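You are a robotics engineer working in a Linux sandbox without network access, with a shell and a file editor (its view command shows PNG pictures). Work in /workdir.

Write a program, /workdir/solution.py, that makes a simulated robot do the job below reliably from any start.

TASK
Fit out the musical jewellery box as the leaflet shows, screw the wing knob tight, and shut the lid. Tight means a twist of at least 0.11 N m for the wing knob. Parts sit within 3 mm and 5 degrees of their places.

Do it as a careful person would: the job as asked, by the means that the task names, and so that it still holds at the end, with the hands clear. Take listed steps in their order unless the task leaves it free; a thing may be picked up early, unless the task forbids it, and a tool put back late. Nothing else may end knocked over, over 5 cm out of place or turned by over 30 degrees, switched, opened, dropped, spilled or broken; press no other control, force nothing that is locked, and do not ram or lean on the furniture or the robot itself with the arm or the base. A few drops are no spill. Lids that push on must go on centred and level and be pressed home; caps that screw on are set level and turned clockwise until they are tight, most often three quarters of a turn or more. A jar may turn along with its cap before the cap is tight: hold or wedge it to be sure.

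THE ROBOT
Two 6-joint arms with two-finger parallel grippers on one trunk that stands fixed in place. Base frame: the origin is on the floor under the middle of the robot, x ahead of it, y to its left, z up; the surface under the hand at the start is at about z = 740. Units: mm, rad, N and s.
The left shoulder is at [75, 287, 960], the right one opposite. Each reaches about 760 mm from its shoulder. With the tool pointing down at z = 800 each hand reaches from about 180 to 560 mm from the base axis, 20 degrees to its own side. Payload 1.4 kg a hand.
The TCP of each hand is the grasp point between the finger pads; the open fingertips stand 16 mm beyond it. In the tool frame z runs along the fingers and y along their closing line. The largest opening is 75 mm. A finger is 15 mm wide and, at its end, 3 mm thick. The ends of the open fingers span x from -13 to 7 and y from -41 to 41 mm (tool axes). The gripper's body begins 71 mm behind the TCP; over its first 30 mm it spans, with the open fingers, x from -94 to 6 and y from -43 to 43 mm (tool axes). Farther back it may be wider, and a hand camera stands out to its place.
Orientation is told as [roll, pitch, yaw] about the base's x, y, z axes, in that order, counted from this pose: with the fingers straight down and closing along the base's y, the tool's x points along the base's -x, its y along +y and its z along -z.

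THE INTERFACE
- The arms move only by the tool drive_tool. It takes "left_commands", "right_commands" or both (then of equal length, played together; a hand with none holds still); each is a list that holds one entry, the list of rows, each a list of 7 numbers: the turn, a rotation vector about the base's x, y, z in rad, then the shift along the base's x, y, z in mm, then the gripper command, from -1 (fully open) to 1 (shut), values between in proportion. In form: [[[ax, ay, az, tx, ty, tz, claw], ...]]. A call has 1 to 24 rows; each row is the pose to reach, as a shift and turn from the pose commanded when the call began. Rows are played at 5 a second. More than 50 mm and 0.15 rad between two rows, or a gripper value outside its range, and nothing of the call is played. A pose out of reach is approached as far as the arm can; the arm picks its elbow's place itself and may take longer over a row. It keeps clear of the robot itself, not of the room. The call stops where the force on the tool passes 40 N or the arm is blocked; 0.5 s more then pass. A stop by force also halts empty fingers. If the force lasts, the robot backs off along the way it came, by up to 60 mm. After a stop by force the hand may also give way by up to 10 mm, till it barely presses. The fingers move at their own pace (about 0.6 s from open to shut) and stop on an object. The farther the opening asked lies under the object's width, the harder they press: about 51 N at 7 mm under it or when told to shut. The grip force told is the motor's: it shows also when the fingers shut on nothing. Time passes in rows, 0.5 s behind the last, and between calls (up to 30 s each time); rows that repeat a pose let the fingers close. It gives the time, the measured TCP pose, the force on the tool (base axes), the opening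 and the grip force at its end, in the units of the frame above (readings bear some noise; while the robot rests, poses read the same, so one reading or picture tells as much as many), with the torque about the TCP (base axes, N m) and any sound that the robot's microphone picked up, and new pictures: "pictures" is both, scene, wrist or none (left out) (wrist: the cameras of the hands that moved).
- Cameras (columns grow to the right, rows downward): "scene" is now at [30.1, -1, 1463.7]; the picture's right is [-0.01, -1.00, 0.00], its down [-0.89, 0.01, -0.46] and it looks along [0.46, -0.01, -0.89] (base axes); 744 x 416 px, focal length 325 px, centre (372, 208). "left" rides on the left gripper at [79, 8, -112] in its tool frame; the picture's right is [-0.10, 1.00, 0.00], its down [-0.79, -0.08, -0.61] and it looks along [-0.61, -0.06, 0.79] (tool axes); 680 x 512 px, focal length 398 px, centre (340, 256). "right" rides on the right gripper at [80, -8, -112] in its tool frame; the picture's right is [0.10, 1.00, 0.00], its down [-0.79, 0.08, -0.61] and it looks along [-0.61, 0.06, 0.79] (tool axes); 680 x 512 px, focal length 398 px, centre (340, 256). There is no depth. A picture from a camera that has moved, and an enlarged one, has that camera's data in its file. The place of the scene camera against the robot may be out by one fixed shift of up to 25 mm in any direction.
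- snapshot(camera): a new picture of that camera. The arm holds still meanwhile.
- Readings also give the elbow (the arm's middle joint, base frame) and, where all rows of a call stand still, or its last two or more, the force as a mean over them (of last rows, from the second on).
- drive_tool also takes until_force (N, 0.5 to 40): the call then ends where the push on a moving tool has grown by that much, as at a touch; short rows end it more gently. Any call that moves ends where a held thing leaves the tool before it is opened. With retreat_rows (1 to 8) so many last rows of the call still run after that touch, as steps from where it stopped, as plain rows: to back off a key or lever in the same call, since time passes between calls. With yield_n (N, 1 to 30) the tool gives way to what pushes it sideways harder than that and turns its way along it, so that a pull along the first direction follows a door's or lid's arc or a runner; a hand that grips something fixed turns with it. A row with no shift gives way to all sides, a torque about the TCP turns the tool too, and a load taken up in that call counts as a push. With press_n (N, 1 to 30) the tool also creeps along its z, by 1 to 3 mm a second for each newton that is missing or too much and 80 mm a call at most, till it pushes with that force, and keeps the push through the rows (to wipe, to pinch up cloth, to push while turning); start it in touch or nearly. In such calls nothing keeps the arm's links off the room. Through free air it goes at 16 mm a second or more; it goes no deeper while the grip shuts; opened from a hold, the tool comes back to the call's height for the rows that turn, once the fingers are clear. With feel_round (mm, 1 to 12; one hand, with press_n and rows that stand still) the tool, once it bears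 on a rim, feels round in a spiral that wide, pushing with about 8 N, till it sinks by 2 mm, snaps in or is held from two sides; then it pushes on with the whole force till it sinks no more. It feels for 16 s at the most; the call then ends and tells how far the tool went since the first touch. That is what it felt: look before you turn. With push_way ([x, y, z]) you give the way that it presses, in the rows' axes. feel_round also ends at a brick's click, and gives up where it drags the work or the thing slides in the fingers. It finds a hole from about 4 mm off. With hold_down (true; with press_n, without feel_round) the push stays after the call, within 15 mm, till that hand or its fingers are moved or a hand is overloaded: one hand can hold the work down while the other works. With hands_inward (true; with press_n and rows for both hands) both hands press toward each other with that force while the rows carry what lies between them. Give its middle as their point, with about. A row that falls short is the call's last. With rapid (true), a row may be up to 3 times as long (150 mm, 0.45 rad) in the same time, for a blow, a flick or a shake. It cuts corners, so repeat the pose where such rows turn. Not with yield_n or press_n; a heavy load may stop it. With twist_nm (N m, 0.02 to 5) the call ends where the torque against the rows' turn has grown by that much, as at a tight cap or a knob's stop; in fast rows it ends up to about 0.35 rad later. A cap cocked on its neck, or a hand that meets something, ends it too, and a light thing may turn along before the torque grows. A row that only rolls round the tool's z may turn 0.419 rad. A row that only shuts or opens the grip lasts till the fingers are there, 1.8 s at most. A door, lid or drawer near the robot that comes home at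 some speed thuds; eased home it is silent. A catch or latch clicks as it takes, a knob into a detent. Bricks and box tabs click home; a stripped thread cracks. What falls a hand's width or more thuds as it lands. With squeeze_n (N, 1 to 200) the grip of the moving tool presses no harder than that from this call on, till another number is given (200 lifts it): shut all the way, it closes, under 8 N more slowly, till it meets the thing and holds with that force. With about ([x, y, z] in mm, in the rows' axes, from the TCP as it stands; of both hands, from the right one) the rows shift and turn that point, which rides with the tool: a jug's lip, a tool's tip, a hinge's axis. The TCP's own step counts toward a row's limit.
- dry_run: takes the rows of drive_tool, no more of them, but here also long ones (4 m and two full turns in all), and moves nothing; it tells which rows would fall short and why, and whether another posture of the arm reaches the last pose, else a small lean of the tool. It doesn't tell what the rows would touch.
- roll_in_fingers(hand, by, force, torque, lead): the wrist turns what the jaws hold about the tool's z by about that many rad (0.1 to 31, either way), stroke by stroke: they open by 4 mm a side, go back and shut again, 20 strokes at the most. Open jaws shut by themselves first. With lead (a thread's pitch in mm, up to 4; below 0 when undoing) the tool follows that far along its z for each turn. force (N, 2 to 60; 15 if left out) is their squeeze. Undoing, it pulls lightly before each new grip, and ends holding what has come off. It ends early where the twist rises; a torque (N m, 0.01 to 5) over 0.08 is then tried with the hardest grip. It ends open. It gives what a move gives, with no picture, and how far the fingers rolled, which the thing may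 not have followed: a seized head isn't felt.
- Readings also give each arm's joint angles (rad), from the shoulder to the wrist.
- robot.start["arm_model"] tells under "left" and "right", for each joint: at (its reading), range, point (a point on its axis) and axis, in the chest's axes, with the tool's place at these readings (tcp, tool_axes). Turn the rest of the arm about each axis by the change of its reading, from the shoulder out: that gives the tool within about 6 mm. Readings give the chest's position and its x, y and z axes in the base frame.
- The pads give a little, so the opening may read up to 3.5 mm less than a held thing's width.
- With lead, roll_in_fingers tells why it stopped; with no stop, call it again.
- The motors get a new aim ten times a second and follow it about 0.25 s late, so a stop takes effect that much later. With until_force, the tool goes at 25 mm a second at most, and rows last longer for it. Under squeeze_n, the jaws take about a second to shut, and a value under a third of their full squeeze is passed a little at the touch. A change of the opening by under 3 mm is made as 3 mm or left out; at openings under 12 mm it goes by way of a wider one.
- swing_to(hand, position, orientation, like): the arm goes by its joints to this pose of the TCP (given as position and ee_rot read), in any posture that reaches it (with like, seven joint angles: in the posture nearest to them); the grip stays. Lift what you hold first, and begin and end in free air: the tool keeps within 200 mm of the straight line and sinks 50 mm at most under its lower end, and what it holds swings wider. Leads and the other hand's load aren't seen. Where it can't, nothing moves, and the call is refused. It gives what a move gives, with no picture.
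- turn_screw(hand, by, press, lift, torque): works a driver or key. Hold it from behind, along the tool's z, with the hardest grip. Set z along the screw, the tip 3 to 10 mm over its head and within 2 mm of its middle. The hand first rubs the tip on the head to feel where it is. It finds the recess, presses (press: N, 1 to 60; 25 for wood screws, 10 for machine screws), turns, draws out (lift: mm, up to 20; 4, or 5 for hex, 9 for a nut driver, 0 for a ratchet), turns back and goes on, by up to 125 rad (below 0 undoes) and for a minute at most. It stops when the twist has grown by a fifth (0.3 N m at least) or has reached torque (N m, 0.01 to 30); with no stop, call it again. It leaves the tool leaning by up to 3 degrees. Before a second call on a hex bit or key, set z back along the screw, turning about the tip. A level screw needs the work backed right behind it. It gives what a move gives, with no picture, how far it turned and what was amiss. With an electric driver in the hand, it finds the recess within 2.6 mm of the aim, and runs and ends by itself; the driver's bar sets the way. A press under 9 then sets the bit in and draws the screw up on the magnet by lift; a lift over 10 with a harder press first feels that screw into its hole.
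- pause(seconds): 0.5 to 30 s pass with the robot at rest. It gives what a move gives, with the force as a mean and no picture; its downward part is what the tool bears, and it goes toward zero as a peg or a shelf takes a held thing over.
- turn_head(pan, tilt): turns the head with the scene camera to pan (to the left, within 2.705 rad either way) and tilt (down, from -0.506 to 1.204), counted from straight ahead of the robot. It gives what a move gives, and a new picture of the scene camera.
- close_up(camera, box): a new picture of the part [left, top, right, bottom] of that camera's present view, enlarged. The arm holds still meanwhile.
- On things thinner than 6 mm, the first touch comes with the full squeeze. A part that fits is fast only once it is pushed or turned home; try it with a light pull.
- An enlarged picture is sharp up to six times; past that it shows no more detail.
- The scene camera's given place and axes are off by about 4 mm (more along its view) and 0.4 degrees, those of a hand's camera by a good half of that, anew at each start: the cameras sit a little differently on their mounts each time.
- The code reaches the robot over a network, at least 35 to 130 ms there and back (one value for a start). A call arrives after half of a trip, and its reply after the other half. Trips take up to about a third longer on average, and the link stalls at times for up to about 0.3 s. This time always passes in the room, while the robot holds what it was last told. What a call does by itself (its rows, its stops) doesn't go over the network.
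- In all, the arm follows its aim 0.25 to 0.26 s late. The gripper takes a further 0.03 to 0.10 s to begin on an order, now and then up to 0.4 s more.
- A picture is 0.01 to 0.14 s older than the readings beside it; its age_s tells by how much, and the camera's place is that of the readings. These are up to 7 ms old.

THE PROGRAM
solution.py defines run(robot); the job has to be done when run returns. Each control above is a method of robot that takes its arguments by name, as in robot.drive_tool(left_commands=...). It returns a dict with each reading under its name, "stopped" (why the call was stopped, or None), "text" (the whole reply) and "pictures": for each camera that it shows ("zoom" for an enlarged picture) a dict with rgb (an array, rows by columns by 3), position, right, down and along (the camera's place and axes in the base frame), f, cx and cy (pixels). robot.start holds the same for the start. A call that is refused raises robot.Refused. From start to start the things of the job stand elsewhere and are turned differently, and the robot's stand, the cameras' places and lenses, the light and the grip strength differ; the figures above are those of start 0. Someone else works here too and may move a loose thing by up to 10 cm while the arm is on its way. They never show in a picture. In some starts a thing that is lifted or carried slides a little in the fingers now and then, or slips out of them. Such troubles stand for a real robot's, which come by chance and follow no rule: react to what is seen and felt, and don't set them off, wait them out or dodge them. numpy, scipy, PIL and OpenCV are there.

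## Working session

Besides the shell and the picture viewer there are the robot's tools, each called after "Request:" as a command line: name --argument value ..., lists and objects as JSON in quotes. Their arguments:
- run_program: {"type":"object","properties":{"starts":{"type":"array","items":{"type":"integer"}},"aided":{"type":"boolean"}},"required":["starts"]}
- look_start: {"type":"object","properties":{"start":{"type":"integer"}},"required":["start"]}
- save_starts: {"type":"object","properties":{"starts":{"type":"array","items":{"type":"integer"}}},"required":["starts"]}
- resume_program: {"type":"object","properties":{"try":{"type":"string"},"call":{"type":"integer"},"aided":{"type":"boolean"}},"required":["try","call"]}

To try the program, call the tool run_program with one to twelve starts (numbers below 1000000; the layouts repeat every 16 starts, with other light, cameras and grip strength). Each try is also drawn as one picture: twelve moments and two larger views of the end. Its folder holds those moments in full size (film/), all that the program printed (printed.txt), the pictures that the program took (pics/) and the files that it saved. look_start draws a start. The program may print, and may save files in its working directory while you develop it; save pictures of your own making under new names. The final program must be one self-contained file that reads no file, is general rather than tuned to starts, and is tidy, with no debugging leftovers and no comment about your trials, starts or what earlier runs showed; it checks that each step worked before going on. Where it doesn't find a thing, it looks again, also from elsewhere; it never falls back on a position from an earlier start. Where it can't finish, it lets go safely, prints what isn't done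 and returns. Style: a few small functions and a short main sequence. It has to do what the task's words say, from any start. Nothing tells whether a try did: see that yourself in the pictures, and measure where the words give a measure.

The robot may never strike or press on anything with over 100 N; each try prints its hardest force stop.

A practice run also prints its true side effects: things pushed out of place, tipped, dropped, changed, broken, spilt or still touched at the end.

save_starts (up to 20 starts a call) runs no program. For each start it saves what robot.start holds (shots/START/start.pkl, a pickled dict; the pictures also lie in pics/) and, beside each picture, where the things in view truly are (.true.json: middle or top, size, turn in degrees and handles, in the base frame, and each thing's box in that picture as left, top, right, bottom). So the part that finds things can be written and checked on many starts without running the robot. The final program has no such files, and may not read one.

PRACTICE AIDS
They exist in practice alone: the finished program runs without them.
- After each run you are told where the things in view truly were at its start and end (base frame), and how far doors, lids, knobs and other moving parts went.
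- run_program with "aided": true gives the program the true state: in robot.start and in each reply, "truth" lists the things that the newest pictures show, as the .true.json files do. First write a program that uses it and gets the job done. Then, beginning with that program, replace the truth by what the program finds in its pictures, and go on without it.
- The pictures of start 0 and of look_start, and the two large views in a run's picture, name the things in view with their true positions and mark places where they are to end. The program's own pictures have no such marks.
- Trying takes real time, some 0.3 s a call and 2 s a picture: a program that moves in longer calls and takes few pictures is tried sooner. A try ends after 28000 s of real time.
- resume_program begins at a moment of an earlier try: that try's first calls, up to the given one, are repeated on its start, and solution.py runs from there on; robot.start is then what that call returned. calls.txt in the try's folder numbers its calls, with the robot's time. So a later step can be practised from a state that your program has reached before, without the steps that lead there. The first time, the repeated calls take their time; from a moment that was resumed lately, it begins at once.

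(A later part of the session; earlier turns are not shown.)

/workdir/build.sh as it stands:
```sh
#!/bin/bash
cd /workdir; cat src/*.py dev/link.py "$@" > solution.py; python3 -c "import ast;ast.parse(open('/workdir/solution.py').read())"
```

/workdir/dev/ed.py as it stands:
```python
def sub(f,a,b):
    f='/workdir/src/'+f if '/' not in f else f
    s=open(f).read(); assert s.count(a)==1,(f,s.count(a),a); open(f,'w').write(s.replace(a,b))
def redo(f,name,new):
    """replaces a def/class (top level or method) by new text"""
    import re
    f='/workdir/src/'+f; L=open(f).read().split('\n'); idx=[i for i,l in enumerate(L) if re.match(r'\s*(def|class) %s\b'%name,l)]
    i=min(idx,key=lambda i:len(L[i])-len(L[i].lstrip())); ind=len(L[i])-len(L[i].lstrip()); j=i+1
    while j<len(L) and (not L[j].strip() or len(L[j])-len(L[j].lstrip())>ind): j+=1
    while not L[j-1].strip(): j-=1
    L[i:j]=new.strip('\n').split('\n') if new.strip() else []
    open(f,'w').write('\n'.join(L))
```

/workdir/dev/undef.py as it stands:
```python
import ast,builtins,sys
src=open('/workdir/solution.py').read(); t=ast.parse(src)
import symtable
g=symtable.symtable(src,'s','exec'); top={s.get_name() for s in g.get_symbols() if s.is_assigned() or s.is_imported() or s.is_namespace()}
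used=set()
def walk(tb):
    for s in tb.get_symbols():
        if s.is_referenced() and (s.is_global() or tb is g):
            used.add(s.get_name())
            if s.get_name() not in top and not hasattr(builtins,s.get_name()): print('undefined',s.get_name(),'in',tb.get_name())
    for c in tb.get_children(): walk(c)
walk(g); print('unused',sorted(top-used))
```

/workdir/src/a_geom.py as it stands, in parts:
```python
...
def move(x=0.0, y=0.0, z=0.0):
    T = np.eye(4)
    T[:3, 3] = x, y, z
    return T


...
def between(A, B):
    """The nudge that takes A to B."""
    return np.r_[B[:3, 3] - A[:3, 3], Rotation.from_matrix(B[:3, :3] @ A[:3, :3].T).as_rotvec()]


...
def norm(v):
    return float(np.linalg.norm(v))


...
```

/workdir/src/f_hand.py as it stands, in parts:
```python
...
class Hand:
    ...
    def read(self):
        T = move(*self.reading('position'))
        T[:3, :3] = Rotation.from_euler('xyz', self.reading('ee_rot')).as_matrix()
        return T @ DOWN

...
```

```bash
cd /workdir && cat src/h_plan.py src/i_bench.py src/m_main.py dev/link.py
```

```text
# ---------------------------------------------------------------- planning

LIFT = 70.0  # how high things are raised to be carried


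def tilt(T):
    """The angle between the tool and straight down."""
    return np.arccos(np.clip(-T[2, 2], -1, 1))


def bearing(hand, T):
    """The direction in which T lies from the hand's shoulder."""
    return np.arctan2(T[1, 3] + 300 * SIDE[hand.side], T[0, 3] - 60)


def nearness(T, gap, obstacles):
    """About how near the gripper at T comes to the obstacles, up to 12 mm."""
    hand, least = gripper(round(gap)), 12
    for shape, pose in obstacles:
        M = inv(pose) @ T
        corners = apply(M, hand.corners)
        if (corners.min(0) < shape.high + 12).all() and (corners.max(0) > shape.low - 12).all():
            least = min(least, shape.distance(apply(M, hand.points)), hand.distance(apply(inv(M), shape.points)))
    return least


def clearance(T, gap, obstacles):
    """The same, but none if the gripper meets the table."""
    return nearness(T, gap, obstacles) if apply(T, gripper(round(gap)).corners)[:, 2].min() > TABLE + 0.5 else 0


def off_stand(T, gap):
    """T, moved ahead as far as it takes to keep off the robot's stand, where a call would end."""
    while nearness(T, gap, [(STAND, move())]) < 4:
        T = move(2) @ T
    return T


def effort(hand, T, heights=(0, LIFT)):
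    """How awkward it is for the hand to work at these heights over T; infinite where it can't."""
    room = min(leeway(hand.solve(raised(T, height))) for height in heights)
    if room < (0.015 if hand.load else 0.05):
        return np.inf
    free = min(clearance(raised(T, height + 8), 40, [(STAND, move(*hand.shift + (12, 0, 0)))]) for height in heights)
    return (0.1 / room) ** 2 + (tilt(T) / 0.6) ** 2 + (2 - free / 6) ** 2


def skeleton(hand, poses):
    """Balls along the arm, the camera and the fingers, as rows of place and radius, with the tool at these poses."""
    chains = np.array([np.c_[[*(frame[:3, 3] for frame in links(hand.side, hand.solve(T))[:3]),
                              *apply(T, [(80, 0, -115), (-44, 0, -100), (0, 0, 0)])], (55, 55, 55, 50, 50, 25)] for T in poses])
    return np.linspace(chains[:, :-1], chains[:, 1:], 5)[1:].reshape(-1, 4)


def route(hand, T, obstacles):
    """A path of joint angles to T that keeps up and, by bowing in, clear of the obstacles."""
    corners = gripper(round(hand.gap)).corners
    if hand.load:
        corners = np.vstack([corners, apply(hand.held, hand.load.kind.shape.corners)])
    start, goal = hand.q, hand.solve(T)
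    floor = min(TABLE + LIFT + 10, *(apply(M, corners)[:, 2].min() for M in (hand.pose, T)))
    n = int(max(np.abs(goal - start) / (0.075, 0.07, 0.07, 0.1, 0.1, 0.11))) + 3
    shares = [0.6 * t + 0.4 * t * t * (3 - 2 * t) for t in np.arange(1, n + 1) / n]
    for inward, upward in ((0, 0), (0, 40), (50, 0), (-50, 40), (110, 20), (-100, 90), (170, 60)):
        path = []
        for share in shares:
            q, bow = start + (goal - start) * share, np.sin(np.pi * share)
            M = hand.place(q)
            M = move(*apply(turn('z', SIDE[hand.side] * q[0]), (-inward * bow, 0, upward * bow))) @ M
            path.append(np.clip(hand.solve(raised(M, max(0, floor - apply(M, corners)[:, 2].min()))), LOW, HIGH))
        if all(clearance(hand.place(q), hand.gap, obstacles) > min(10, 40 * (1 - share), 40 * share) - 1
               for q, share in zip(path, shares)):
            return path
    raise Trouble(f'there is no free way for the {hand.side} hand')


class Bench:
    """The robot at the table, with what it knows of the things there."""

    def __init__(self, robot):
        self.link, self.things = Link(robot), kit()
        self.hands = [Hand(self.link, side) for side in SIDE]
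        self.box, self.ground = self.things[0], np.zeros((0, 2))
        self.rise = None  # how much higher the head is than it is told to be
        self.home = None  # where the box stood, once it has been drawn away from there

    def other(self, hand):
        return self.hands[hand is self.hands[0]]

    def holding(self, thing):
        return next((hand for hand in self.hands if hand.load is thing), None)

    def contents(self):
        """The things that have been fitted into the box."""
        return [thing for thing in self.things if thing.holder is self.box and not thing.fallen]

    def seated(self, kind, seat):
        return next((t for t in self.contents() if t.kind is kind and norm((t.slot - seat)[:2, 3]) < 5), None)

    def standing(self, *without):
        """The things that stand somewhere known, but for these."""
        return [thing for thing in self.things if thing.pose is not None and thing not in without and not self.holding(thing)]

    def missing(self):
        return [thing for thing in self.things if thing.pose is None and not self.holding(thing)]

    def obstacles(self, hand, *without):
        return [(STAND, move(*hand.shift))] + [(thing.kind.shape, thing.pose) for thing in self.standing(*without)]

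    def spots(self, thing, count):
        """Some points of the table, well apart, where there is room for the thing."""
        others, chosen = self.standing(thing), []
        taken = np.vstack([apply(t.pose, t.kind.shape.points[::3])[:, :2] for t in others])
        free = [p for p in self.ground if np.linalg.norm(taken - p, axis=1).min() > thing.kind.shape.radius + 14
                and not any((abs(apply(inv(self.box.pose), (*p, TABLE))[:2] - (0, y)) < (112, 67)).all() for y in (0, 135))]
        for p in sorted(free, key=lambda p: norm((p[0] - 340, (abs(p[1]) - 170) / 2))):
            if len(chosen) < count and all(norm(p - q) > 90 for q in chosen):
                chosen.append(p)
        return chosen

    def place(self, thing, pose):
        """Takes note of where a thing is, and with it what is in it."""
        thing.pose = pose
        for part in self.things:
            if part.holder is thing:
                part.pose = None if pose is None else pose @ part.slot

    def go(self, hand, T):
        other = self.other(hand)
        hand.resync()
        hand.follow(route(hand, T, self.obstacles(hand) + [(gripper(round(other.gap)), other.pose), (LENS, other.pose)]))

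    def park(self, *hands):
        for hand in hands:
            s = SIDE[hand.side]
            T = flat(180, -520 * s, -0.9 * s, 980) @ turn('y', -0.45) @ DOWN
            if norm(between(hand.pose, T)[:3]) > 50:
                self.go(hand, T)

    def reach(self, hand, T):
        """Brings the hand over T, with the other one out of its way."""
        self.park(self.other(hand))
        self.go(hand, raised(T, LIFT))
        hand.jolt = (hand.jolt + JOLT) / 2

    def survey(self):
        """Finds the things anew from the head, and then the hands' errors."""
        self.park(*self.hands)
        views = scene_views(self.link)
        if self.rise is None:
            plan = scene_plan(views, 0)
            boxes = sightings(plan, hues(plan)['walnut'], JEWEL_BOX, OPEN_BOX, JEWEL_BOX.rests, 20)
            if not boxes:
                raise Trouble('the box is not to be seen')
            self.rise = TABLE - boxes[0][1][2, 3]
        for thing in self.standing():
            if thing.kind is not LEAFLET_KIND:
                thing.pose, thing.glimpses = None, (thing.pose,)
        plan = scene_plan(views, self.rise)
        known = find(plan, [thing for thing in self.things if not self.holding(thing)])
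        note('survey', [t.kind.name for t in self.things if t.pose is None])
        if self.box.pose is None:
            raise Trouble('the box is not to be seen')
        self.ground = known_ground(plan, known, self.standing())
        for hand in self.hands:
            if not hand.load:
                self.learn(hand)

    def learn(self, hand):
        """Finds, over the box, how the camera sits and how far the hand lies off its readings."""
        box = self.box.pose
        poses = (flat(*box[:2, 3], bearing(hand, box), 900) @ move(-back) @ turn('y', -lean) @ DOWN
                 for back, lean in ((70, 0.2), (130, 0.5), (190, 0.8)))
        T = next((T for T in poses if leeway(hand.solve(T)) > 0), None)
        if T is None:
            return
        self.park(self.other(hand))
        hand.grip(75)
        self.go(hand, T)
        if not hand.learnt:
            hand.calibrate([View(self.link.robot.start['pictures'][hand.side]), hand.look()])
        T, support = locate(hand.anchored(hand.look()), laden(self.box, self.things), box, (20, 20, 20, 0.06, 0.06, 0.06), 40,
                            [(0, 0, z, 0, 0, yaw) for z in (-12, 12) for yaw in (-0.07, 0, 0.07)])
        note('learn', hand.side, support, between(box, T))
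        if support > 0.45:
            hand.correct(box @ inv(T) @ hand.pose)
            hand.learnt = True
        elif not hand.learnt:
            self.place(self.box, None)
            raise Trouble('the box is not where it was')

    def peer(self, spot):
        """Looks for the missing things round a spot of the table, if a free hand gets there."""
        ways, (x, y) = [], spot[:2, 3]
        for hand in (hand for hand in self.hands if not hand.load):
            poses = [flat(x, y, bearing(hand, spot)) @ move(-75 * lean) @ turn('y', -lean) for lean in (0, 0.4, 0.8)]
            poses += [flat(x + 60, y, yaw) for yaw in (-1.5, 1.5)]
            ways += [(effort(hand, T, [LIFT]) + 0.3 * (k > 2), hand, T) for k, M in enumerate(poses) for T in [raised(M, 20) @ DOWN]
                     if clearance(raised(T, LIFT), 75, self.obstacles(hand)) > 5]
        cost, hand, T = min(ways, key=lambda way: way[0], default=[np.inf] * 3)
        if cost < np.inf:
            self.reach(hand, T)
            plan = plan_of([hand.anchored(hand.look())])
            rows, columns = np.indices(plan.mask.shape)
            plan.mask &= np.hypot(columns - plan.centre[0], rows - plan.centre[1]) < 1.9 * plan.f
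            find(plan, [thing for thing in self.things if not self.holding(thing)])
            note('scan', hand.side, T[:2, 3].round(), [t.kind.name for t in self.things if t.pose is None])

    def rummage(self, thing):
        """Looks from two sides for a thing that has fallen over the box, passing over the edges of what is known there."""
        spot, views = thing.glimpses[0], []
        if (abs(apply(inv(self.box.pose), spot[:3, 3])[:2]) > (135, 90)).any():
            return
        ways = [(hand, flat(*spot[:2, 3], bearing(hand, spot), TABLE + 45) @ move(-75 * lean) @ turn('y', -lean) @ turn('z', roll) @ DOWN)
                for hand in self.hands if not hand.load for lean in (0, 0.35, 0.7) for roll in (0, -0.7, 0.7, -1.4, 1.4)]
        for hand, T in sorted((way for way in ways if effort(*way, [LIFT]) < 6), key=lambda way: effort(*way, [LIFT]) - abs(way[1][1, 0])):
            if len(views) < 2 and all(norm((raised(T, LIFT) @ hand.mount)[:3, 3] - view.eye) > 75 for view in views):
                hand.grip(75)
                self.reach(hand, T)
                views.append(hand.anchored(self.sight(hand, self.box, 15)))
        plans = [plan_of([view]) for view in views[:1]]
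        known = [(BOX, self.box.pose)] + [(part.kind.shape, part.pose) for part in self.contents()]
        for view in plans + views:
            view.blockers += [(shape, T, -1) for shape, T in known]
            drawn = np.zeros(view.mask.shape, bool)
            drawn[tuple(np.vstack([outline(view, *item)[2] for item in known]).round().astype(int).T[::-1])] = True
            view.mask = view.mask & ~ndimage.binary_dilation(drawn, iterations=2 + (view in views))
        merit, T = stray(*plans, views, thing.kind, spot) if views else (0, None)
        note('rummage', thing.kind.name, merit, between(self.box.pose, T) if merit else '')
        if merit > 0.3:
            thing.holder, thing.slot, thing.pose = self.box, inv(self.box.pose) @ T, T

    def look_round(self):
        """Looks for whatever is missing: in the box if it fell there, then from the head."""
        for thing in self.missing():
            if thing.fallen and thing.glimpses and self.box.pose is not None:
                self.rummage(thing)
        if self.missing():
            self.survey()

    def search(self, sought):
        """Looks closely where anything is glimpsed, then under the robot's stand and elsewhere, till one of these things is found."""
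        raster = [move(x, y) for x, step in ((200, 100), (380, 150), (520, 150)) for y in range(450, -451, -step)]
        seen = []
        while all(thing.pose is None for thing in sought) and len(seen) < 40:
            spots = [T for T in sum(((thing.holder or thing).glimpses for thing in sought), ()) + tuple(raster)
                     if all(norm((T - M)[:2, 3]) > 40 for M in seen)]
            if not spots:
                break
            seen.append(spots[0])
            self.peer(spots[0])
        for thing in sought:
            thing.glimpses = thing.glimpses[:thing.fallen]

    def fetchable(self, kind):
        """The handiest loose thing of this kind, but first one that is held or has fallen; looks for it if need be."""
        loose = [thing for thing in self.things if thing.kind is kind and thing not in self.contents()]
        for thing in filter(self.holding, loose):
            return thing
        sought = [thing for thing in loose if thing.fallen] or loose
        if all(thing.pose is None for thing in sought):
            self.look_round()
            self.search(sought)
        found = [thing for thing in sought if thing.pose is not None]
        if not found:
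            sought[0].fallen = not kind.plank or sought[0].fallen
            raise Trouble(f'no {kind.name} is to be seen')
        return min(found, key=lambda thing: norm((thing.pose - self.box.pose)[:2, 3]))

    def sight(self, hand, thing, reach):
        """Looks at a thing that stands level; mends its place, the hand's height and tilt, and the pose of the load."""
        view = hand.look()
        near = [t for t in self.standing() if t.kind.colour and norm((t.pose - thing.pose)[:2, 3]) < 130]
        if hand.load:
            view.blockers = [(t.kind.shape, inv(hand.pose) @ t.pose, -1) for t in near]
            hand.check_load(view)
        hand.anchored(view).blockers += [(hand.form, hand.pose @ hand.held, 2)] if hand.load else []
        view.blockers += [(t.kind.shape, t.pose, 1.5) for t in near if t is not thing and not (t.holder is thing and t.kind.plank)]
        T, support = thing.pose, 0
        for doubt in (reach, reach + 15):
            if support < 0.55:
                spread = np.array([0, 0, 0.5, 0.003, 0.003, 0]) + doubt * np.array([1, 1, 0.15, 0.0005, 0.0005, 0.005])
                M, merit = locate(view, laden(thing, self.things), thing.pose, spread, doubt)
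                if merit > support + 0.1 * (support > 0.35):
                    T, support = M, merit
        note('sight', thing.kind.name, support, between(thing.pose, T))
        if support < (0.4 if thing is self.box else 0.35):
            thing.mislay()
            self.place(thing, None)
            raise Trouble(f'the {thing.kind.name} is not where it was')
        self.place(thing, nudge(thing.pose, between(thing.pose, T) * (1, 1, 0, 0, 0, 1)))
        hand.correct(thing.pose @ inv(T) @ hand.pose)
        return view

    def inspect(self, hand, part, reach=4):
        """The pose in which the hand's camera sees a part in the box, and how well that is borne out."""
        view = hand.anchored(self.sight(hand, self.box, 6))
        view.blockers += [(BOX, self.box.pose, -1)] + [(t.kind.shape, t.pose, 0.5) for t in self.contents() if t is not part]
        if part.kind.twist:
            variants = [(0, 0, 0, 0, 0, yaw) for yaw in np.radians(range(-90, 90, 18))]
        else:
            tipping = part.pose[:3, 1] / part.kind.shape.radius
            variants = [(0, 0, z, *way * z * tipping) for z in (0, 6, 13) for way in (BOTH if part.kind.plank and z else [0])]
        T, support = locate(view, part.kind.shape, part.pose, (1.5, 1.5, 3, 0.03, 0.03, 0.05 + part.kind.twist, 0.6), reach, variants)
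        note('inspect', part.kind.name, support, between(part.pose, T))
        return T, support


# ---------------------------------------------------------------- recovering from trouble

TRIES = 6


def back_off(hand):
    """Draws the tool away from its work, stepping aside where the way is barred; empty fingers open a little first."""
    if hand.pose[0, 3] < 200 and abs(hand.pose[1, 3]) > 480:
        return
    if not hand.load and hand.gap < 60:
        hand.grip(hand.gap + 12)
    for aside in (None, move(z=25), move(0, -25 * SIDE[hand.side], 8), move(-25, 0, 8), move(25, 0, 8)):
        try:
            if aside is not None:
                hand.glide(aside @ hand.pose, 6)
            T = hand.pose
            back = 45 * (not hand.load and (T[2, 3] > TABLE + LIFT or tilt(T) > 45 * DEG))
            hand.rise(np.clip(TABLE + 120 - (T @ move(z=-back))[2, 3], 0, LIFT), back)
            break
        except Trouble as trouble:
            print(trouble)
    hand.resync()


def recover(bench, keep):
    """Frees the hands; a load stays in the fingers only if it is to be kept and is seen to sit well."""
    for hand in sorted(bench.hands, key=lambda hand: bool(hand.load)):
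        back_off(hand)
    if bench.box.pose is None:
        bench.survey()
    for hand in bench.hands:
        if hand.load:
            try:
                hand.check_load(hand.look())
            except Trouble:
                keep = False
            if not keep:
                put_aside(bench, hand)


def attempt(bench, step):
    """Carries out a step, and after trouble tries again; true once it is done."""
    trouble = None
    for count in range(TRIES):
        try:
            if trouble:
                recover(bench, keep=count % 3 > 0)
            if bench.box.pose is None or trouble:
                bench.look_round()
            step(bench)
            return True
        except Exception as error:
            trouble = error
            print(trouble)
            note('TROUBLE', trouble if isinstance(trouble, Trouble) else __import__('traceback').format_exc())
            tell(bench, None)
    return False


def stand_clear(bench):
    recover(bench, keep=False)
    bench.park(*bench.hands)


# ---------------------------------------------------------------- the main sequence

def steps():
    for kind, seat in SEATS:
        verb, step = ('screw on', screw_on) if kind.twist else ('fit', fit)
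        yield f'{verb} the {kind.name}', partial(step, kind=kind, seat=seat)
    yield 'shut the lid', shut
    yield 'put the box back', push_back


def run(robot):
    bench, todo = Bench(robot), list(steps())
    while todo and attempt(bench, todo[0][1]):
        todo.pop(0)
    attempt(bench, stand_clear)
    print('not done: ' + ', '.join(name for name, _ in todo) if todo else 'done')


import pickle, time, sys
np.set_printoptions(suppress=True,linewidth=200,precision=2)
LOG=[]; TAG=[None]; NOTES=open('notes.txt','w'); STATE=[None]; TRUTH={}
def dd(d): return np.r_[d[:3],d[3:]/DEG].round(1)
def note(*a):
    f=lambda x: ' '.join('%.1f'%v for v in dd(x)).join('[]') if isinstance(x,np.ndarray) and x.shape==(6,) else '%.2f'%x if isinstance(x,float) else str(x)
    print('%d %.0fs'%(len(LOG),STATE[0]['time'] if STATE[0] else 0),*map(f,a),file=NOTES,flush=True)
_call=Link.call
def _logged(s,name,**kw):
    try: r=_call(s,name,**kw)
    except Trouble as t: note('REFUSED',t); raise
    STATE[0]=s.state
    if r.get('sound'): note('SOUND',r['sound'])
    if r.get('stopped'): note('STOPPED',r['stopped'])
    LOG.append(dict(name=name,kw=kw,r={k:v for k,v in r.items() if k!='pictures'})); return r
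Link.call=_logged
FITS=[]
_locate=locate
def locate(view,shape,T,spread,reach,*a,**k):
    out=_locate(view,shape,T,spread,reach,*a,**k)
    img=view.rgb.copy(); img[~view.mask]=img[~view.mask]//2+60
    _,_,uv,nm=outline(view,shape,out[0])
    if len(uv):
        off,w=match_edges(view,uv,nm,2)
        for p,o,ww in zip(uv,off,w): cv2.circle(img,tuple(np.round(p*16).astype(int).tolist()),14,(0,255,0) if ww>0.2 and abs(o)<1 else (255,0,255),-1,cv2.LINE_AA,4)
    cv2.imwrite('fit%03d_%d.jpg'%(len(LOG),len(FITS)),img[...,::-1])
    FITS.append(dict(n=len(LOG),rgb=cv2.imencode('.png',view.rgb)[1],f=view.f,centre=view.centre,pose=view.pose,mask=np.packbits(view.mask),solids=shape.solids,T=T,spread=spread,reach=reach,out=out,blockers=[(b.solids,M,m) for b,M,m in view.blockers]))
    return out
def save(): pickle.dump(LOG,open('log.pkl','wb')); pickle.dump(FITS,open('fits.pkl','wb'))
def truth(r,name):
    t=r.get('truth',[]); t=t['things'] if isinstance(t,dict) else t
    return [x for x in t if x['name']==name]

SKIP=(); CK={}; BASE=[0]
def checkpoint(b,tag):
    CK[tag]=dict(n=len(LOG)+BASE[0],rise=b.rise,ground=b.ground,things=[dict(pose=t.pose,slot=t.slot,fallen=t.fallen,lookout=t.lookout and (t.lookout[0].side,t.lookout[1]),holder=t.holder and b.things.index(t.holder)) for t in b.things],
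        hands=[{**{k:v for k,v in vars(h).items() if k not in('link','load','form')},'load':h.load and b.things.index(h.load)} for h in b.hands])
    note('CHECKPOINT',tag,CK[tag]['n']); pickle.dump(CK,open('ck.pkl','wb'))
def restore(robot,blob):
    import base64,zlib
    cks=pickle.loads(zlib.decompress(base64.b64decode(blob))); b=Bench.__new__(Bench); b.link=Link(robot); b.things=kit(); b.box=b.things[0]; c=cks
    b.rise,b.ground,BASE[0]=c['rise'],c['ground'],c['n']; b.hands=[]; b.home=None
    for t,d in zip(b.things,c['things']): vars(t).update(d); t.holder=None if d['holder'] is None else b.things[d['holder']]
    for d in c['hands']:
        h=Hand.__new__(Hand); h.jolt=np.array([JOLT,JOLT]); d.pop('form',0); vars(h).update(d); h.link=b.link; h.load=None if d['load'] is None else b.things[d['load']]; b.hands.append(h)
    for t in b.things: t.lookout=t.lookout and (b.hands[t.lookout[0]=='right'],t.lookout[1])
    return b
NM={'box':'jewellery box','rack':'divider rack','rest':'parts rest','movement':'music movement','cover':'movement cover','pillow':'watch pillow'}
def tell(b,thing):
    if 'truth' not in b.link.robot.start: return
    hand=min(b.hands,key=lambda h:abs(h.pose[1,3]))
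    r=b.link.call('snapshot',camera=hand.side); bx=truth(r,'jewellery box')
    if thing is None:
        note('TRUTH lid',[t.get('now') for t in truth(r,'jewellery box glass lid')],[(t['centre'],t['yaw']) for t in bx]); return
    for t in truth(r,NM.get(thing.kind.name,thing.kind.name)):
        if bx:
            B=flat(*bx[0]['centre'][:2],bx[0]['yaw']*DEG); p=apply(inv(B),t['centre'])
            if norm(p[:2]-thing.slot[:2,3])<15: note('TRUTH',t['name'],p.round(1),round((t['yaw']-bx[0]['yaw']+45)%90-45),{k:v for k,v in t.items() if k not in('name','size','box','centre','yaw')})
def run(robot,first=0,last=99):
    b=restore(robot,BLOB) if 'BLOB' in globals() else Bench(robot); todo=list(enumerate(steps()))[FIRST if 'BLOB' in globals() else first:last]; todo=[t for t in todo if t[0] not in SKIP]
    try:
        while todo:
            checkpoint(b,str(todo[0][0])); note('STEP',todo[0][1][0])
            if not attempt(b,todo[0][1][1]): break
            todo.pop(0); save()
        attempt(b,stand_clear); print('left:',[t[1][0] for t in todo])
    finally: save()
def spy(b,hand,tag):
    if 'truth' not in b.link.robot.start: return
    r=b.link.call('snapshot',camera=hand.side); bx=truth(r,'jewellery box')
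    if bx:
        B=inv(flat(*bx[0]['centre'][:2],bx[0]['yaw']*DEG))
        note('SPY',tag,[(n[-5:],apply(B,t['centre']).round(1)[:2].tolist(),t['yaw'],t.get('foot_top_z')) for n in('wing knob',) for t in truth(r,n)])
_stray=stray
def stray(plan,views,kind,spot):
    out=_stray(plan,views,kind,spot)
    pk=lambda v: dict(rgb=cv2.imencode('.png',v.rgb)[1],f=v.f,centre=v.centre,pose=v.pose,mask=np.packbits(v.mask),blockers=[(b.solids,M,m) for b,M,m in v.blockers])
    pickle.dump(dict(plan=pk(plan),views=[pk(v) for v in views],kind=kind.name,spot=spot,out=out,truth=LOG[-1]['r'].get('truth')),open('stray%03d.pkl'%len(LOG),'wb'))
    ims=[]
    for v in views:
        img=v.rgb.copy(); img[~v.mask]=img[~v.mask]//2+40
        for p in outline(v,kind.shape,out[1])[2] if out[0] else []: cv2.circle(img,tuple(np.round(p*16).astype(int).tolist()),14,(0,255,0),-1,cv2.LINE_AA,4)
        ims.append(img)
    cv2.imwrite('stray%03d.jpg'%len(LOG),np.hstack(ims)[...,::-1])
    return out
```

```bash
cd /workdir && cat src/k_knob.py src/l_lid.py
```

```text
# ---------------------------------------------------------------- the wing knob

TIGHT = 0.2  # N m of twist beyond that of the free-running knob
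ROLLS = np.linspace(0, np.pi, 13)  # the rolls in a stroke at which the twist is read
LAG = 60 * DEG  # how far the wings may trail the fingers and still be taken between them


def spanner(knob, hand, lean):
    """The pose of fingertips that stand over the knob, leaning outward, and the gap that its wings need."""
    gap = 14 + 8 * np.tan(lean)
    T = flat(*knob[:2, 3], bearing(hand, knob), knob[2, 3] + 16 + (gap / 2 - 2) * np.sin(lean))
    return T @ turn('y', -lean) @ DOWN @ move(z=3 - TIP), gap


def stroke_plan(bench, knob):
    """The hand, the lean and the first roll for the easiest half turns of the knob."""
    def cost(hand, lean, first):
        poses = [spanner(knob.pose, hand, lean)[0] @ turn('z', first + roll) for roll in ROLLS[::2]]
        room = min(leeway(hand.solve(raised(T, height))) for T in poses for height in (-5, 30))
        free = room > 0.03 and all(clearance(T, 44, bench.obstacles(hand, knob)) > 2 for T in poses)
        return (0.1 / room) ** 2 + (lean / 0.25) ** 2 + (norm((hand.pose - knob.pose)[:3, 3]) > 150) if free else np.inf

    plan = min(product(bench.hands, np.radians(range(0, 36, 5)), np.radians((-110, -90, -70))), key=lambda plan: cost(*plan))
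    if cost(*plan) == np.inf:
        raise Trouble('no hand can turn the wing knob')
    return plan


def stroke(hand, path, usual):
    """Rolls the tool along the rest of a path, reading the twist; true if that rises by enough over the usual one."""
    for (start, end), twists in zip(pairwise(path), usual):
        hand.follow(np.linspace(start, end, 3)[1:])
        twist = abs(hand.reading('torque') @ hand.read[:3, 2])
        if twist > np.median(twists or 0.12) + TIGHT:
            note('tight', len(usual), twist, twists)
            return True
        twists.append(twist)
    note('stroke', [round(float(u[-1]), 2) for u in usual if u])
    return False


def rehearse(bench, hand, tools):
    """Goes through the poses of a stroke in the air, backward; gives what the joints are off by, against the first pose."""
    paths = []
    bench.reach(hand, tools()[-1])
    for k in (-1, len(ROLLS) // 2, 0):
        hand.follow(np.linspace(hand.q, hand.solve(raised(tools()[k], 30)), 16)[1:])
        bench.sight(hand, bench.box, 15 if k < 0 else 8)
        paths.append(np.array([hand.solve(T) for T in tools()]))
    shares = np.array([np.interp(ROLLS, ROLLS[::6], row) for row in np.eye(3)[::-1]])
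    return (shares[..., None] * paths).sum(0) - paths[-1]


def tighten(bench, knob):
    """Screws the knob down by half turns, its wings loose between the fingers, till it twice refuses to go on."""
    hand, lean, first = stroke_plan(bench, knob)
    note('strokes', hand.side, lean / DEG, first / DEG)

    def tools():
        return [spanner(knob.pose, hand, lean)[0] @ turn('z', first + roll) for roll in ROLLS]

    hand.grip(44)
    mend, usual, refusals = rehearse(bench, hand, tools), [[] for _ in ROLLS], 0
    note('mend', [between(T, hand.place(hand.solve(T) + d)) for T, d in zip(tools(), mend)][6], [between(T, hand.place(hand.solve(T) + d)) for T, d in zip(tools(), mend)][12])
    for _ in range(30):
        found, support = bench.inspect(hand, knob)
        if support < 0.35:
            knob.lose(knob.pose)
            raise Trouble('the wing knob is not on its stud')
        height = np.clip(knob.slot[2, 3] + 0.3 * (found - knob.pose)[2, 3] - 0.3, 34, 39)
        knob.slot = flat(*knob.slot[:2, 3], heading(inv(bench.box.pose) @ found), height)
        knob.pose = bench.box.pose @ knob.slot
        if refusals == 2:
            hand.rise(30)
            return
        wings = inv(tools()[0]) @ found
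        start = np.searchsorted(ROLLS, (np.arctan2(wings[1, 0], wings[0, 0]) + LAG) % np.pi - LAG)
        path = [hand.solve(T) for T in tools()] + mend
        hand.follow([*np.linspace(hand.q, path[0], 4)[1:], *path[1:start + 1]])
        hand.grip(spanner(knob.pose, hand, lean)[1])
        refusals = refusals + 1 if stroke(hand, path[start:], usual[start:]) else 0
        hand.slacken()
        hand.grip(44)
        note('start', int(start)); spy(bench, hand, 'yaw')
        hand.follow(path[np.argmin(np.linalg.norm(path - hand.q, axis=1))::-1])
    raise Trouble('the wing knob does not get tight')


def screw_on(bench, kind, seat):
    tighten(bench, fit(bench, kind, seat))


# ---------------------------------------------------------------- the lid

BALANCE = 73 * DEG  # the lid falls shut from below this angle and open from above it
OVERLAP = 24  # how far the fingers that carry the lid reach past its edge
BACK = 55  # how far a hand draws back to be clear of the lid


def lifting(spot, lean, flip):
    """The pose and the gap, for each angle of the lid, of fingers that hold it by a wall."""
    way = turn('x', lean) @ turn('z', np.pi / 2) if abs(spot[0]) > 100 else turn('y', lean)
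    return lambda angle: (lid_at(angle) @ move(*spot, 9) @ way @ turn('z', flip) @ move(z=8 - TIP), 22)


def carrying(top, spot, swings, leans, flip):
    """The same for open fingers that carry an edge of the lid between them and at last slide out from under it."""
    def at(angle):
        swing, lean = (np.interp(angle, (0.2, top), ends[::-1]) for ends in (swings, leans))
        tipped = np.clip((BALANCE - angle) / (12 * DEG), 0, 1)
        gap = min(75, 33 * np.cos(lean) + (OVERLAP + 33 * abs(np.sin(lean))) * abs(np.tan(lean)) + 12)
        inset = 1 / max(np.sin(swing) / (112 - abs(spot[0])), np.cos(swing) / (134.45 + spot[1]))
        edge = (move(*spot, 33 * (1 - tipped)) @ turn('z', np.sign(spot[0]) * swing)
                @ move(y=-inset) @ turn('x', -np.pi / 2 - lean))
        across = np.interp(tipped, (0, 1), (gap / 2 - 4 - OVERLAP * max(0, np.tan(lean)), -gap / 2))
        overlap = min(OVERLAP, (16 - spot[1]) * angle - 3)
        return lid_at(angle) @ edge @ move(0, across, overlap - TIP) @ turn('z', flip), gap
    return at


def lift_tracks():
    spots = [*product((-108.5, 108.5), (-55, -75, -100, -115)), *product((-92, -45, 0, 45, 92), [-131])]
    return [(40 / -spot[1], lifting(spot, lean, flip))
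            for spot, lean, flip in product(spots, np.radians(range(-60, 61, 6)), (0, np.pi))]


def fork_tracks(top):
    choices = {(96, 118.5): (0, 20, 40, 55, 70, 85, 100), (96, 85): (45, 57, 70, 85, 100), (96, 60): (68, 90, 110),
               (45, 118.5): (0, 22, 45)}
    edges = [((x * s, -y), swings) for s in BOTH for (x, y), choice in choices.items()
             for swings in product(np.radians(choice), repeat=2) if abs(swings[0] - swings[1]) < 50 * DEG]
    return [(100 / -spot[1] + abs(swings[0] - swings[1]) + abs(leans[0]) + leans[1] + 0.7 * (np.cos(flip) * spot[0] < 0),
             carrying(top, spot, swings, leans, flip))
            for (spot, swings), leans, flip in product(edges, np.radians([*product((-38, -24, -5, 18), (28, 42))]), (0, np.pi))]


def workable(bench, box, tracks, top, end):
    """The handiest tracks, each with its cost and hand, that keep clear of everything from the angle top to end."""
    def stances(track, count):
        T, gap = track(top)
        return [(T @ move(z=-BACK), gap, top)] + [(*track(angle), angle) for angle in np.linspace(top, end, count)]

    def cost(hand, poses):
        return (0.2 / max(min(leeway(hand.solve(box @ T)) for T, _, _ in poses), 0.01)) ** 2

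    def clear(hand, poses):
        things = bench.obstacles(hand, bench.box, *bench.contents()) + [(BOX, box), (CONTENTS, box)]
        return cost(hand, poses) < 12 and all(
            clearance(box @ T, gap, things[:2]) > 6 and clearance(box @ T, gap, things[2:]) > 0.5
            and clearance(box @ T, gap + 8, [(LID, box @ lid_at(angle))]) > 2 for T, gap, angle in poses)

    rated = sorted(((extra + cost(hand, poses), hand, track) for extra, track in tracks for poses in [stances(track, 4)]
                    for hand in bench.hands), key=lambda way: way[0])
    return [way for hand in bench.hands for way in islice(
        (way for way in rated if way[1] is hand and way[0] < 12 and clear(hand, stances(way[2], 2 + int(5 * abs(top - end))))), 100)]


def lid_plan(bench, box):
    """How one hand raises the lid and the other takes it over: the cost, the angle for that, and each hand with its track."""
    best = [np.inf]
    for top in np.radians((98, 112, 126, 140, 152, 162)):
        lifts = workable(bench, box, lift_tracks(), top, np.pi)
        forks = workable(bench, box, fork_tracks(top), top, 0.04) if lifts else []
        arms = [[(*way, skeleton(way[1], [box @ way[2](top)[0] @ move(z=-back) for back in (0, BACK)])) for way in ways]
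                for ways in (lifts, forks)]
        for (a, lifter, lift, one), (b, carrier, fork, other) in product(*arms):
            room = (cdist(one[:, :3], other[:, :3]) - one[:, 3:] - other[:, 3]).min() if lifter is not carrier else 0
            if room > 22 and (cost := a + b + 2 * top + (35 / room) ** 2) < best[0]:
                best = cost, top, lifter, lift, carrier, fork
    note('lid plan', box[:2, 3].round(), best[0], best[1:] and (round(best[1] / DEG), best[2].side))
    return best


def fit_lid(bench, view, angles, spread, reach, variants=((0,) * 6,)):
    """The pose of the box, the support and the angle of the lid that fit a view best, from these first guesses."""
    view.blockers += [(CONTENTS, bench.box.pose, 0)]
    fits = [(*locate(view, with_lid(angle), bench.box.pose, spread, reach, variants), angle) for angle in angles]
    for step in np.radians((4, 2, 1)):
        T, _, angle = max(fits, key=lambda fit: fit[1])
        fits += [(*refine([view], with_lid(near), T, spread, (6, 4, 3, 2, 2), bench.box.pose)[:2], near)
                 for near in np.clip((angle - step, angle + step), 0, np.pi)]
    return max(fits, key=lambda fit: fit[1])


def watch_lid(bench, *angles):
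    """Sees from the head where the box stands; gives the angle of its lid, which is near one of these."""
    view = head_view(bench.link, apply(bench.box.pose, np.vstack([with_lid(angle).corners for angle in angles])))
    view.pose = raised(view.pose, bench.rise)
    view.blockers = [(gripper(round(hand.gap)), hand.pose, 8) for hand in bench.hands]
    T, support, angle = fit_lid(bench, view, angles, (20, 20, 1, 0.003, 0.003, 0.1), 35,
                                [(0, 0, 0, 0, 0, yaw) for yaw in (-0.1, 0, 0.1)])
    note('head lid', support, angle / DEG, between(bench.box.pose, T))
    if support < 0.35:
        raise Trouble('the lid is not to be seen')
    bench.place(bench.box, flat(*T[:2, 3], heading(T)))
    bench.box.kind = replace(JEWEL_BOX, shape=with_lid(angle))
    return angle


def sight_lid(bench, hand, angle, reach):
    """Mends the hand's pose by a look at the box with its lid near that angle; false if the box isn't seen."""
    view, other = hand.anchored(hand.look()), bench.other(hand)
    view.blockers += [(gripper(round(other.gap)), other.pose, 0)]
    T, support, angle = fit_lid(bench, view, [angle], reach * np.array([0.8, 0.8, 0.8, 0.002, 0.002, 0.002]), reach)
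    note('lid', support, angle / DEG, between(bench.box.pose, T))
    if support > 0.45:
        hand.correct(bench.box.pose @ inv(T) @ hand.pose)
    return support > 0.45


def swing_lid(bench, hand, track, start, end, step, lift):
    """Takes the hand along its track, bearing so many N of the lid's weight."""
    angles = np.linspace(start, end, int(abs(end - start) / step) + 2)[1:]
    hand.follow([hand.solve(bench.box.pose @ track(angle)[0]) for angle in angles], -lift)


def pinch_lid(bench, hand, track):
    """Takes the open lid by a wall."""
    T, gap = track(np.pi)
    hand.grip(gap)
    bench.reach(hand, bench.box.pose @ T)
    for height, reach in ((55, 25), (28, 5)):
        hand.glide(raised(bench.box.pose @ T, height))
        bench.sight(hand, bench.box, reach)
    hand.glide(bench.box.pose @ T, 5)
    hand.settle(bench.box.pose @ T, 1.5)
    hand.slacken()
    hand.grip(0, 30)
    note('lid grip', hand.gap, hand.reading('finger_force'))
    if not 4.5 < hand.gap < 10:
        raise Trouble('the fingers missed the lid')


def fork_lid(bench, hand, track, angle):
    """Puts open fingers round the edge of the lid that the other hand holds up."""
    T, gap = track(angle)
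    T = bench.box.pose @ T
    hand.grip(75)
    bench.go(hand, T @ move(z=-BACK))
    hand.glide(T @ move(z=10 - BACK), 6)
    if not sight_lid(bench, hand, angle, 20):
        raise Trouble('the raised lid is not to be seen')
    hand.glide(T @ move(z=20 - BACK), 5)
    hand.glide(T, 5)
    hand.grip(gap)


def lower_lid(bench, hand, track, top):
    stops = [top, *(angle for angle in np.radians((135, 118, 100, 85, 70, 58, 42, 32, 22, 12)) if angle < top - 4 * DEG)]
    for start, end in pairwise(stops):
        hand.grip(track(start)[1])
        swing_lid(bench, hand, track, start, end, 2.5 * DEG, 1.0 * (end < BALANCE))
        if 35 * DEG < end < 45 * DEG:
            sight_lid(bench, hand, end, 8)
            tell(bench, None)
    hand.settle(bench.box.pose @ track(stops[-1])[0], 1.5)
    tell(bench, None)
    for start, end in pairwise(np.radians((12, 8, 4, 0))):
        swing_lid(bench, hand, track, start, end, 0.6 * DEG, 1)
        tell(bench, None)
    hand.glide(hand.pose @ move(z=-30), 6)


def pass_lid_down(bench, top, lifter, lift, carrier, fork):
    """One hand raises the lid, and the other takes it over and lets it down."""
    pinch_lid(bench, lifter, lift)
    try:
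        swing_lid(bench, lifter, lift, np.pi, top, 3 * DEG, 2.5)
        tell(bench, None)
        angle = watch_lid(bench, *top + np.radians((-8, 0, 8, 16)))
        if lifter.gap < 4.5 or abs(angle - top) > 20 * DEG:
            raise Trouble('the lid has slipped')
        fork_lid(bench, carrier, fork, angle)
    except Trouble:
        back_off(carrier)
        bench.park(carrier)
        if lifter.gap > 4.5:
            swing_lid(bench, lifter, lift, top, np.pi, 3 * DEG, 2.5)
        raise
    tell(bench, None)
    lifter.slacken()
    lifter.grip(24)
    lifter.glide(lifter.pose @ move(z=-BACK), 6)
    bench.park(lifter)
    lower_lid(bench, carrier, fork, angle)
    bench.box.kind = replace(JEWEL_BOX, shape=with_lid(0))


def lid_angle(bench):
    bench.park(*bench.hands)
    return watch_lid(bench, 0, 10 * DEG, np.pi)


def nearer_places(bench):
    """Poses to which the open box can be drawn toward the robot, along one of its sides."""
    box = bench.box.pose
    way = min((s * box[:3, k] for k in (0, 1) for s in BOTH), key=lambda axis: axis[0])
    others = np.vstack([apply(t.pose, t.kind.shape.points) for t in bench.standing(bench.box, *bench.contents())])
    return list(takewhile(lambda T: T[0, 3] > 360 and OPEN_BOX.distance(apply(inv(T), others[others[:, 0] < box[0, 3] + 100])) > 5,
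                          (move(*way * distance) @ box for distance in (28, 60, 90, 120, 150))))


def draw_box(bench, goal):
    """Slides the box to the goal by its lid."""
    ways = [(cost + effort(hand, goal @ track(np.pi)[0]), hand, track)
            for cost, hand, track in workable(bench, bench.box.pose, lift_tracks(), 170 * DEG, np.pi)]
    cost, hand, track = min(ways, key=lambda way: way[0], default=(np.inf, None, None))
    if cost == np.inf:
        raise Trouble('the box cannot be drawn nearer')
    pinch_lid(bench, hand, track)
    bench.home = bench.box.pose if bench.home is None else bench.home
    hand.glide(raised(goal @ track(np.pi)[0], 2), 4)
    bench.place(bench.box, goal)
    let_go(hand, 24)


def shut(bench):
    """Shuts the lid; a box that stands too far off for that is first drawn nearer."""
    while lid_angle(bench) > np.pi / 2:
        plan, goal = lid_plan(bench, bench.box.pose), None
        bound = plan[0] - 2.5
        for T in nearer_places(bench):
            if bound > 8 and (cost := lid_plan(bench, T)[0]) < bound:
                bound, goal = cost - 1.5, T
        if goal is not None:
            draw_box(bench, goal)
        elif plan[0] < np.inf:
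            pass_lid_down(bench, *plan[1:])
            break
        else:
            raise Trouble('no hands can shut the lid')
    if lid_angle(bench) > 2.5 * DEG:
        raise Trouble('the lid is not shut')


def push_back(bench):
    """Pushes the shut box back to where it stood, if it was drawn nearer."""
    for _ in range(4):
        away = np.zeros(2) if bench.home is None else apply(inv(bench.box.pose), bench.home[:3, 3])[:2]
        if norm(away) < 35:
            return
        quarter = round(np.arctan2(away[1], away[0]) * 2 / np.pi)
        face = bench.box.pose @ turn('z', quarter * np.pi / 2) @ move((-120, -75)[quarter % 2], 0, 22)
        ways = [(hand, [face @ move(along) @ turn('y', -lean) @ turn('z', roll) @ DOWN @ move(z=-TIP)
                        for along in (-20, abs(away).max() - 12)])
                for hand, lean, roll in product(bench.hands, np.radians((20, 30)), np.radians((-90, 90)))]
        hand, (start, end) = min(ways, key=lambda way: sum(
            effort(way[0], T) + 100 * (clearance(T, 12, bench.obstacles(way[0])[:2]) < 8) for T in way[1]))
        hand.grip(12)
        bench.reach(hand, start)
        hand.glide(start)
        hand.glide(end, 5)
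        bench.place(bench.box, move(*between(start, end)[:3] - 20 * face[:3, 0]) @ bench.box.pose)
        hand.glide(move(*-20 * face[:3, 0]) @ end)
        hand.glide(raised(hand.pose, LIFT))
        lid_angle(bench)
    raise Trouble('the box does not go back')
```

```bash
cd /workdir && python3 - <<'E'
exec(open('/workdir/dev/ed.py').read())
sub('l_lid.py','for along in (-20, abs(away).max() - 12)])','for along in (-20, abs(away).max() + 3)])')
sub('l_lid.py','if norm(away) < 35:','if norm(away) < 32:')
sub('l_lid.py',"move(*between(start, end)[:3] - 20 * face[:3, 0])","move(*between(start, end)[:3] - 30 * face[:3, 0])")
E
./build.sh && python3 dev/undef.py; mkdir -p old/src_050 && cp src/* old/src_050/; cat dev/sm.sh
```

```text
undefined BLOB in run
undefined FIRST in run
unused ['TAG', 'TRUTH', 'run', 'sys', 'time']
#!/bin/bash
# summary of runs
cd /workdir
for r in $(for a in "$@"; do ls -d runs/${a}*; done); do
echo "== $r  $(tail -1 $r/printed.txt | cut -c1-80)"
awk '$3=="STEP"{s=$NF} $3=="peck"{p[s]++} END{for(k in p) printf "%s:%d ",k,p[k]; print ""}' $r/notes.txt
grep -E "TROUBLE|SOUND|STOPPED|rummage|pressed|hemmed|tight |REFUSED|thread " $r/notes.txt | cut -c1-130
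done
```

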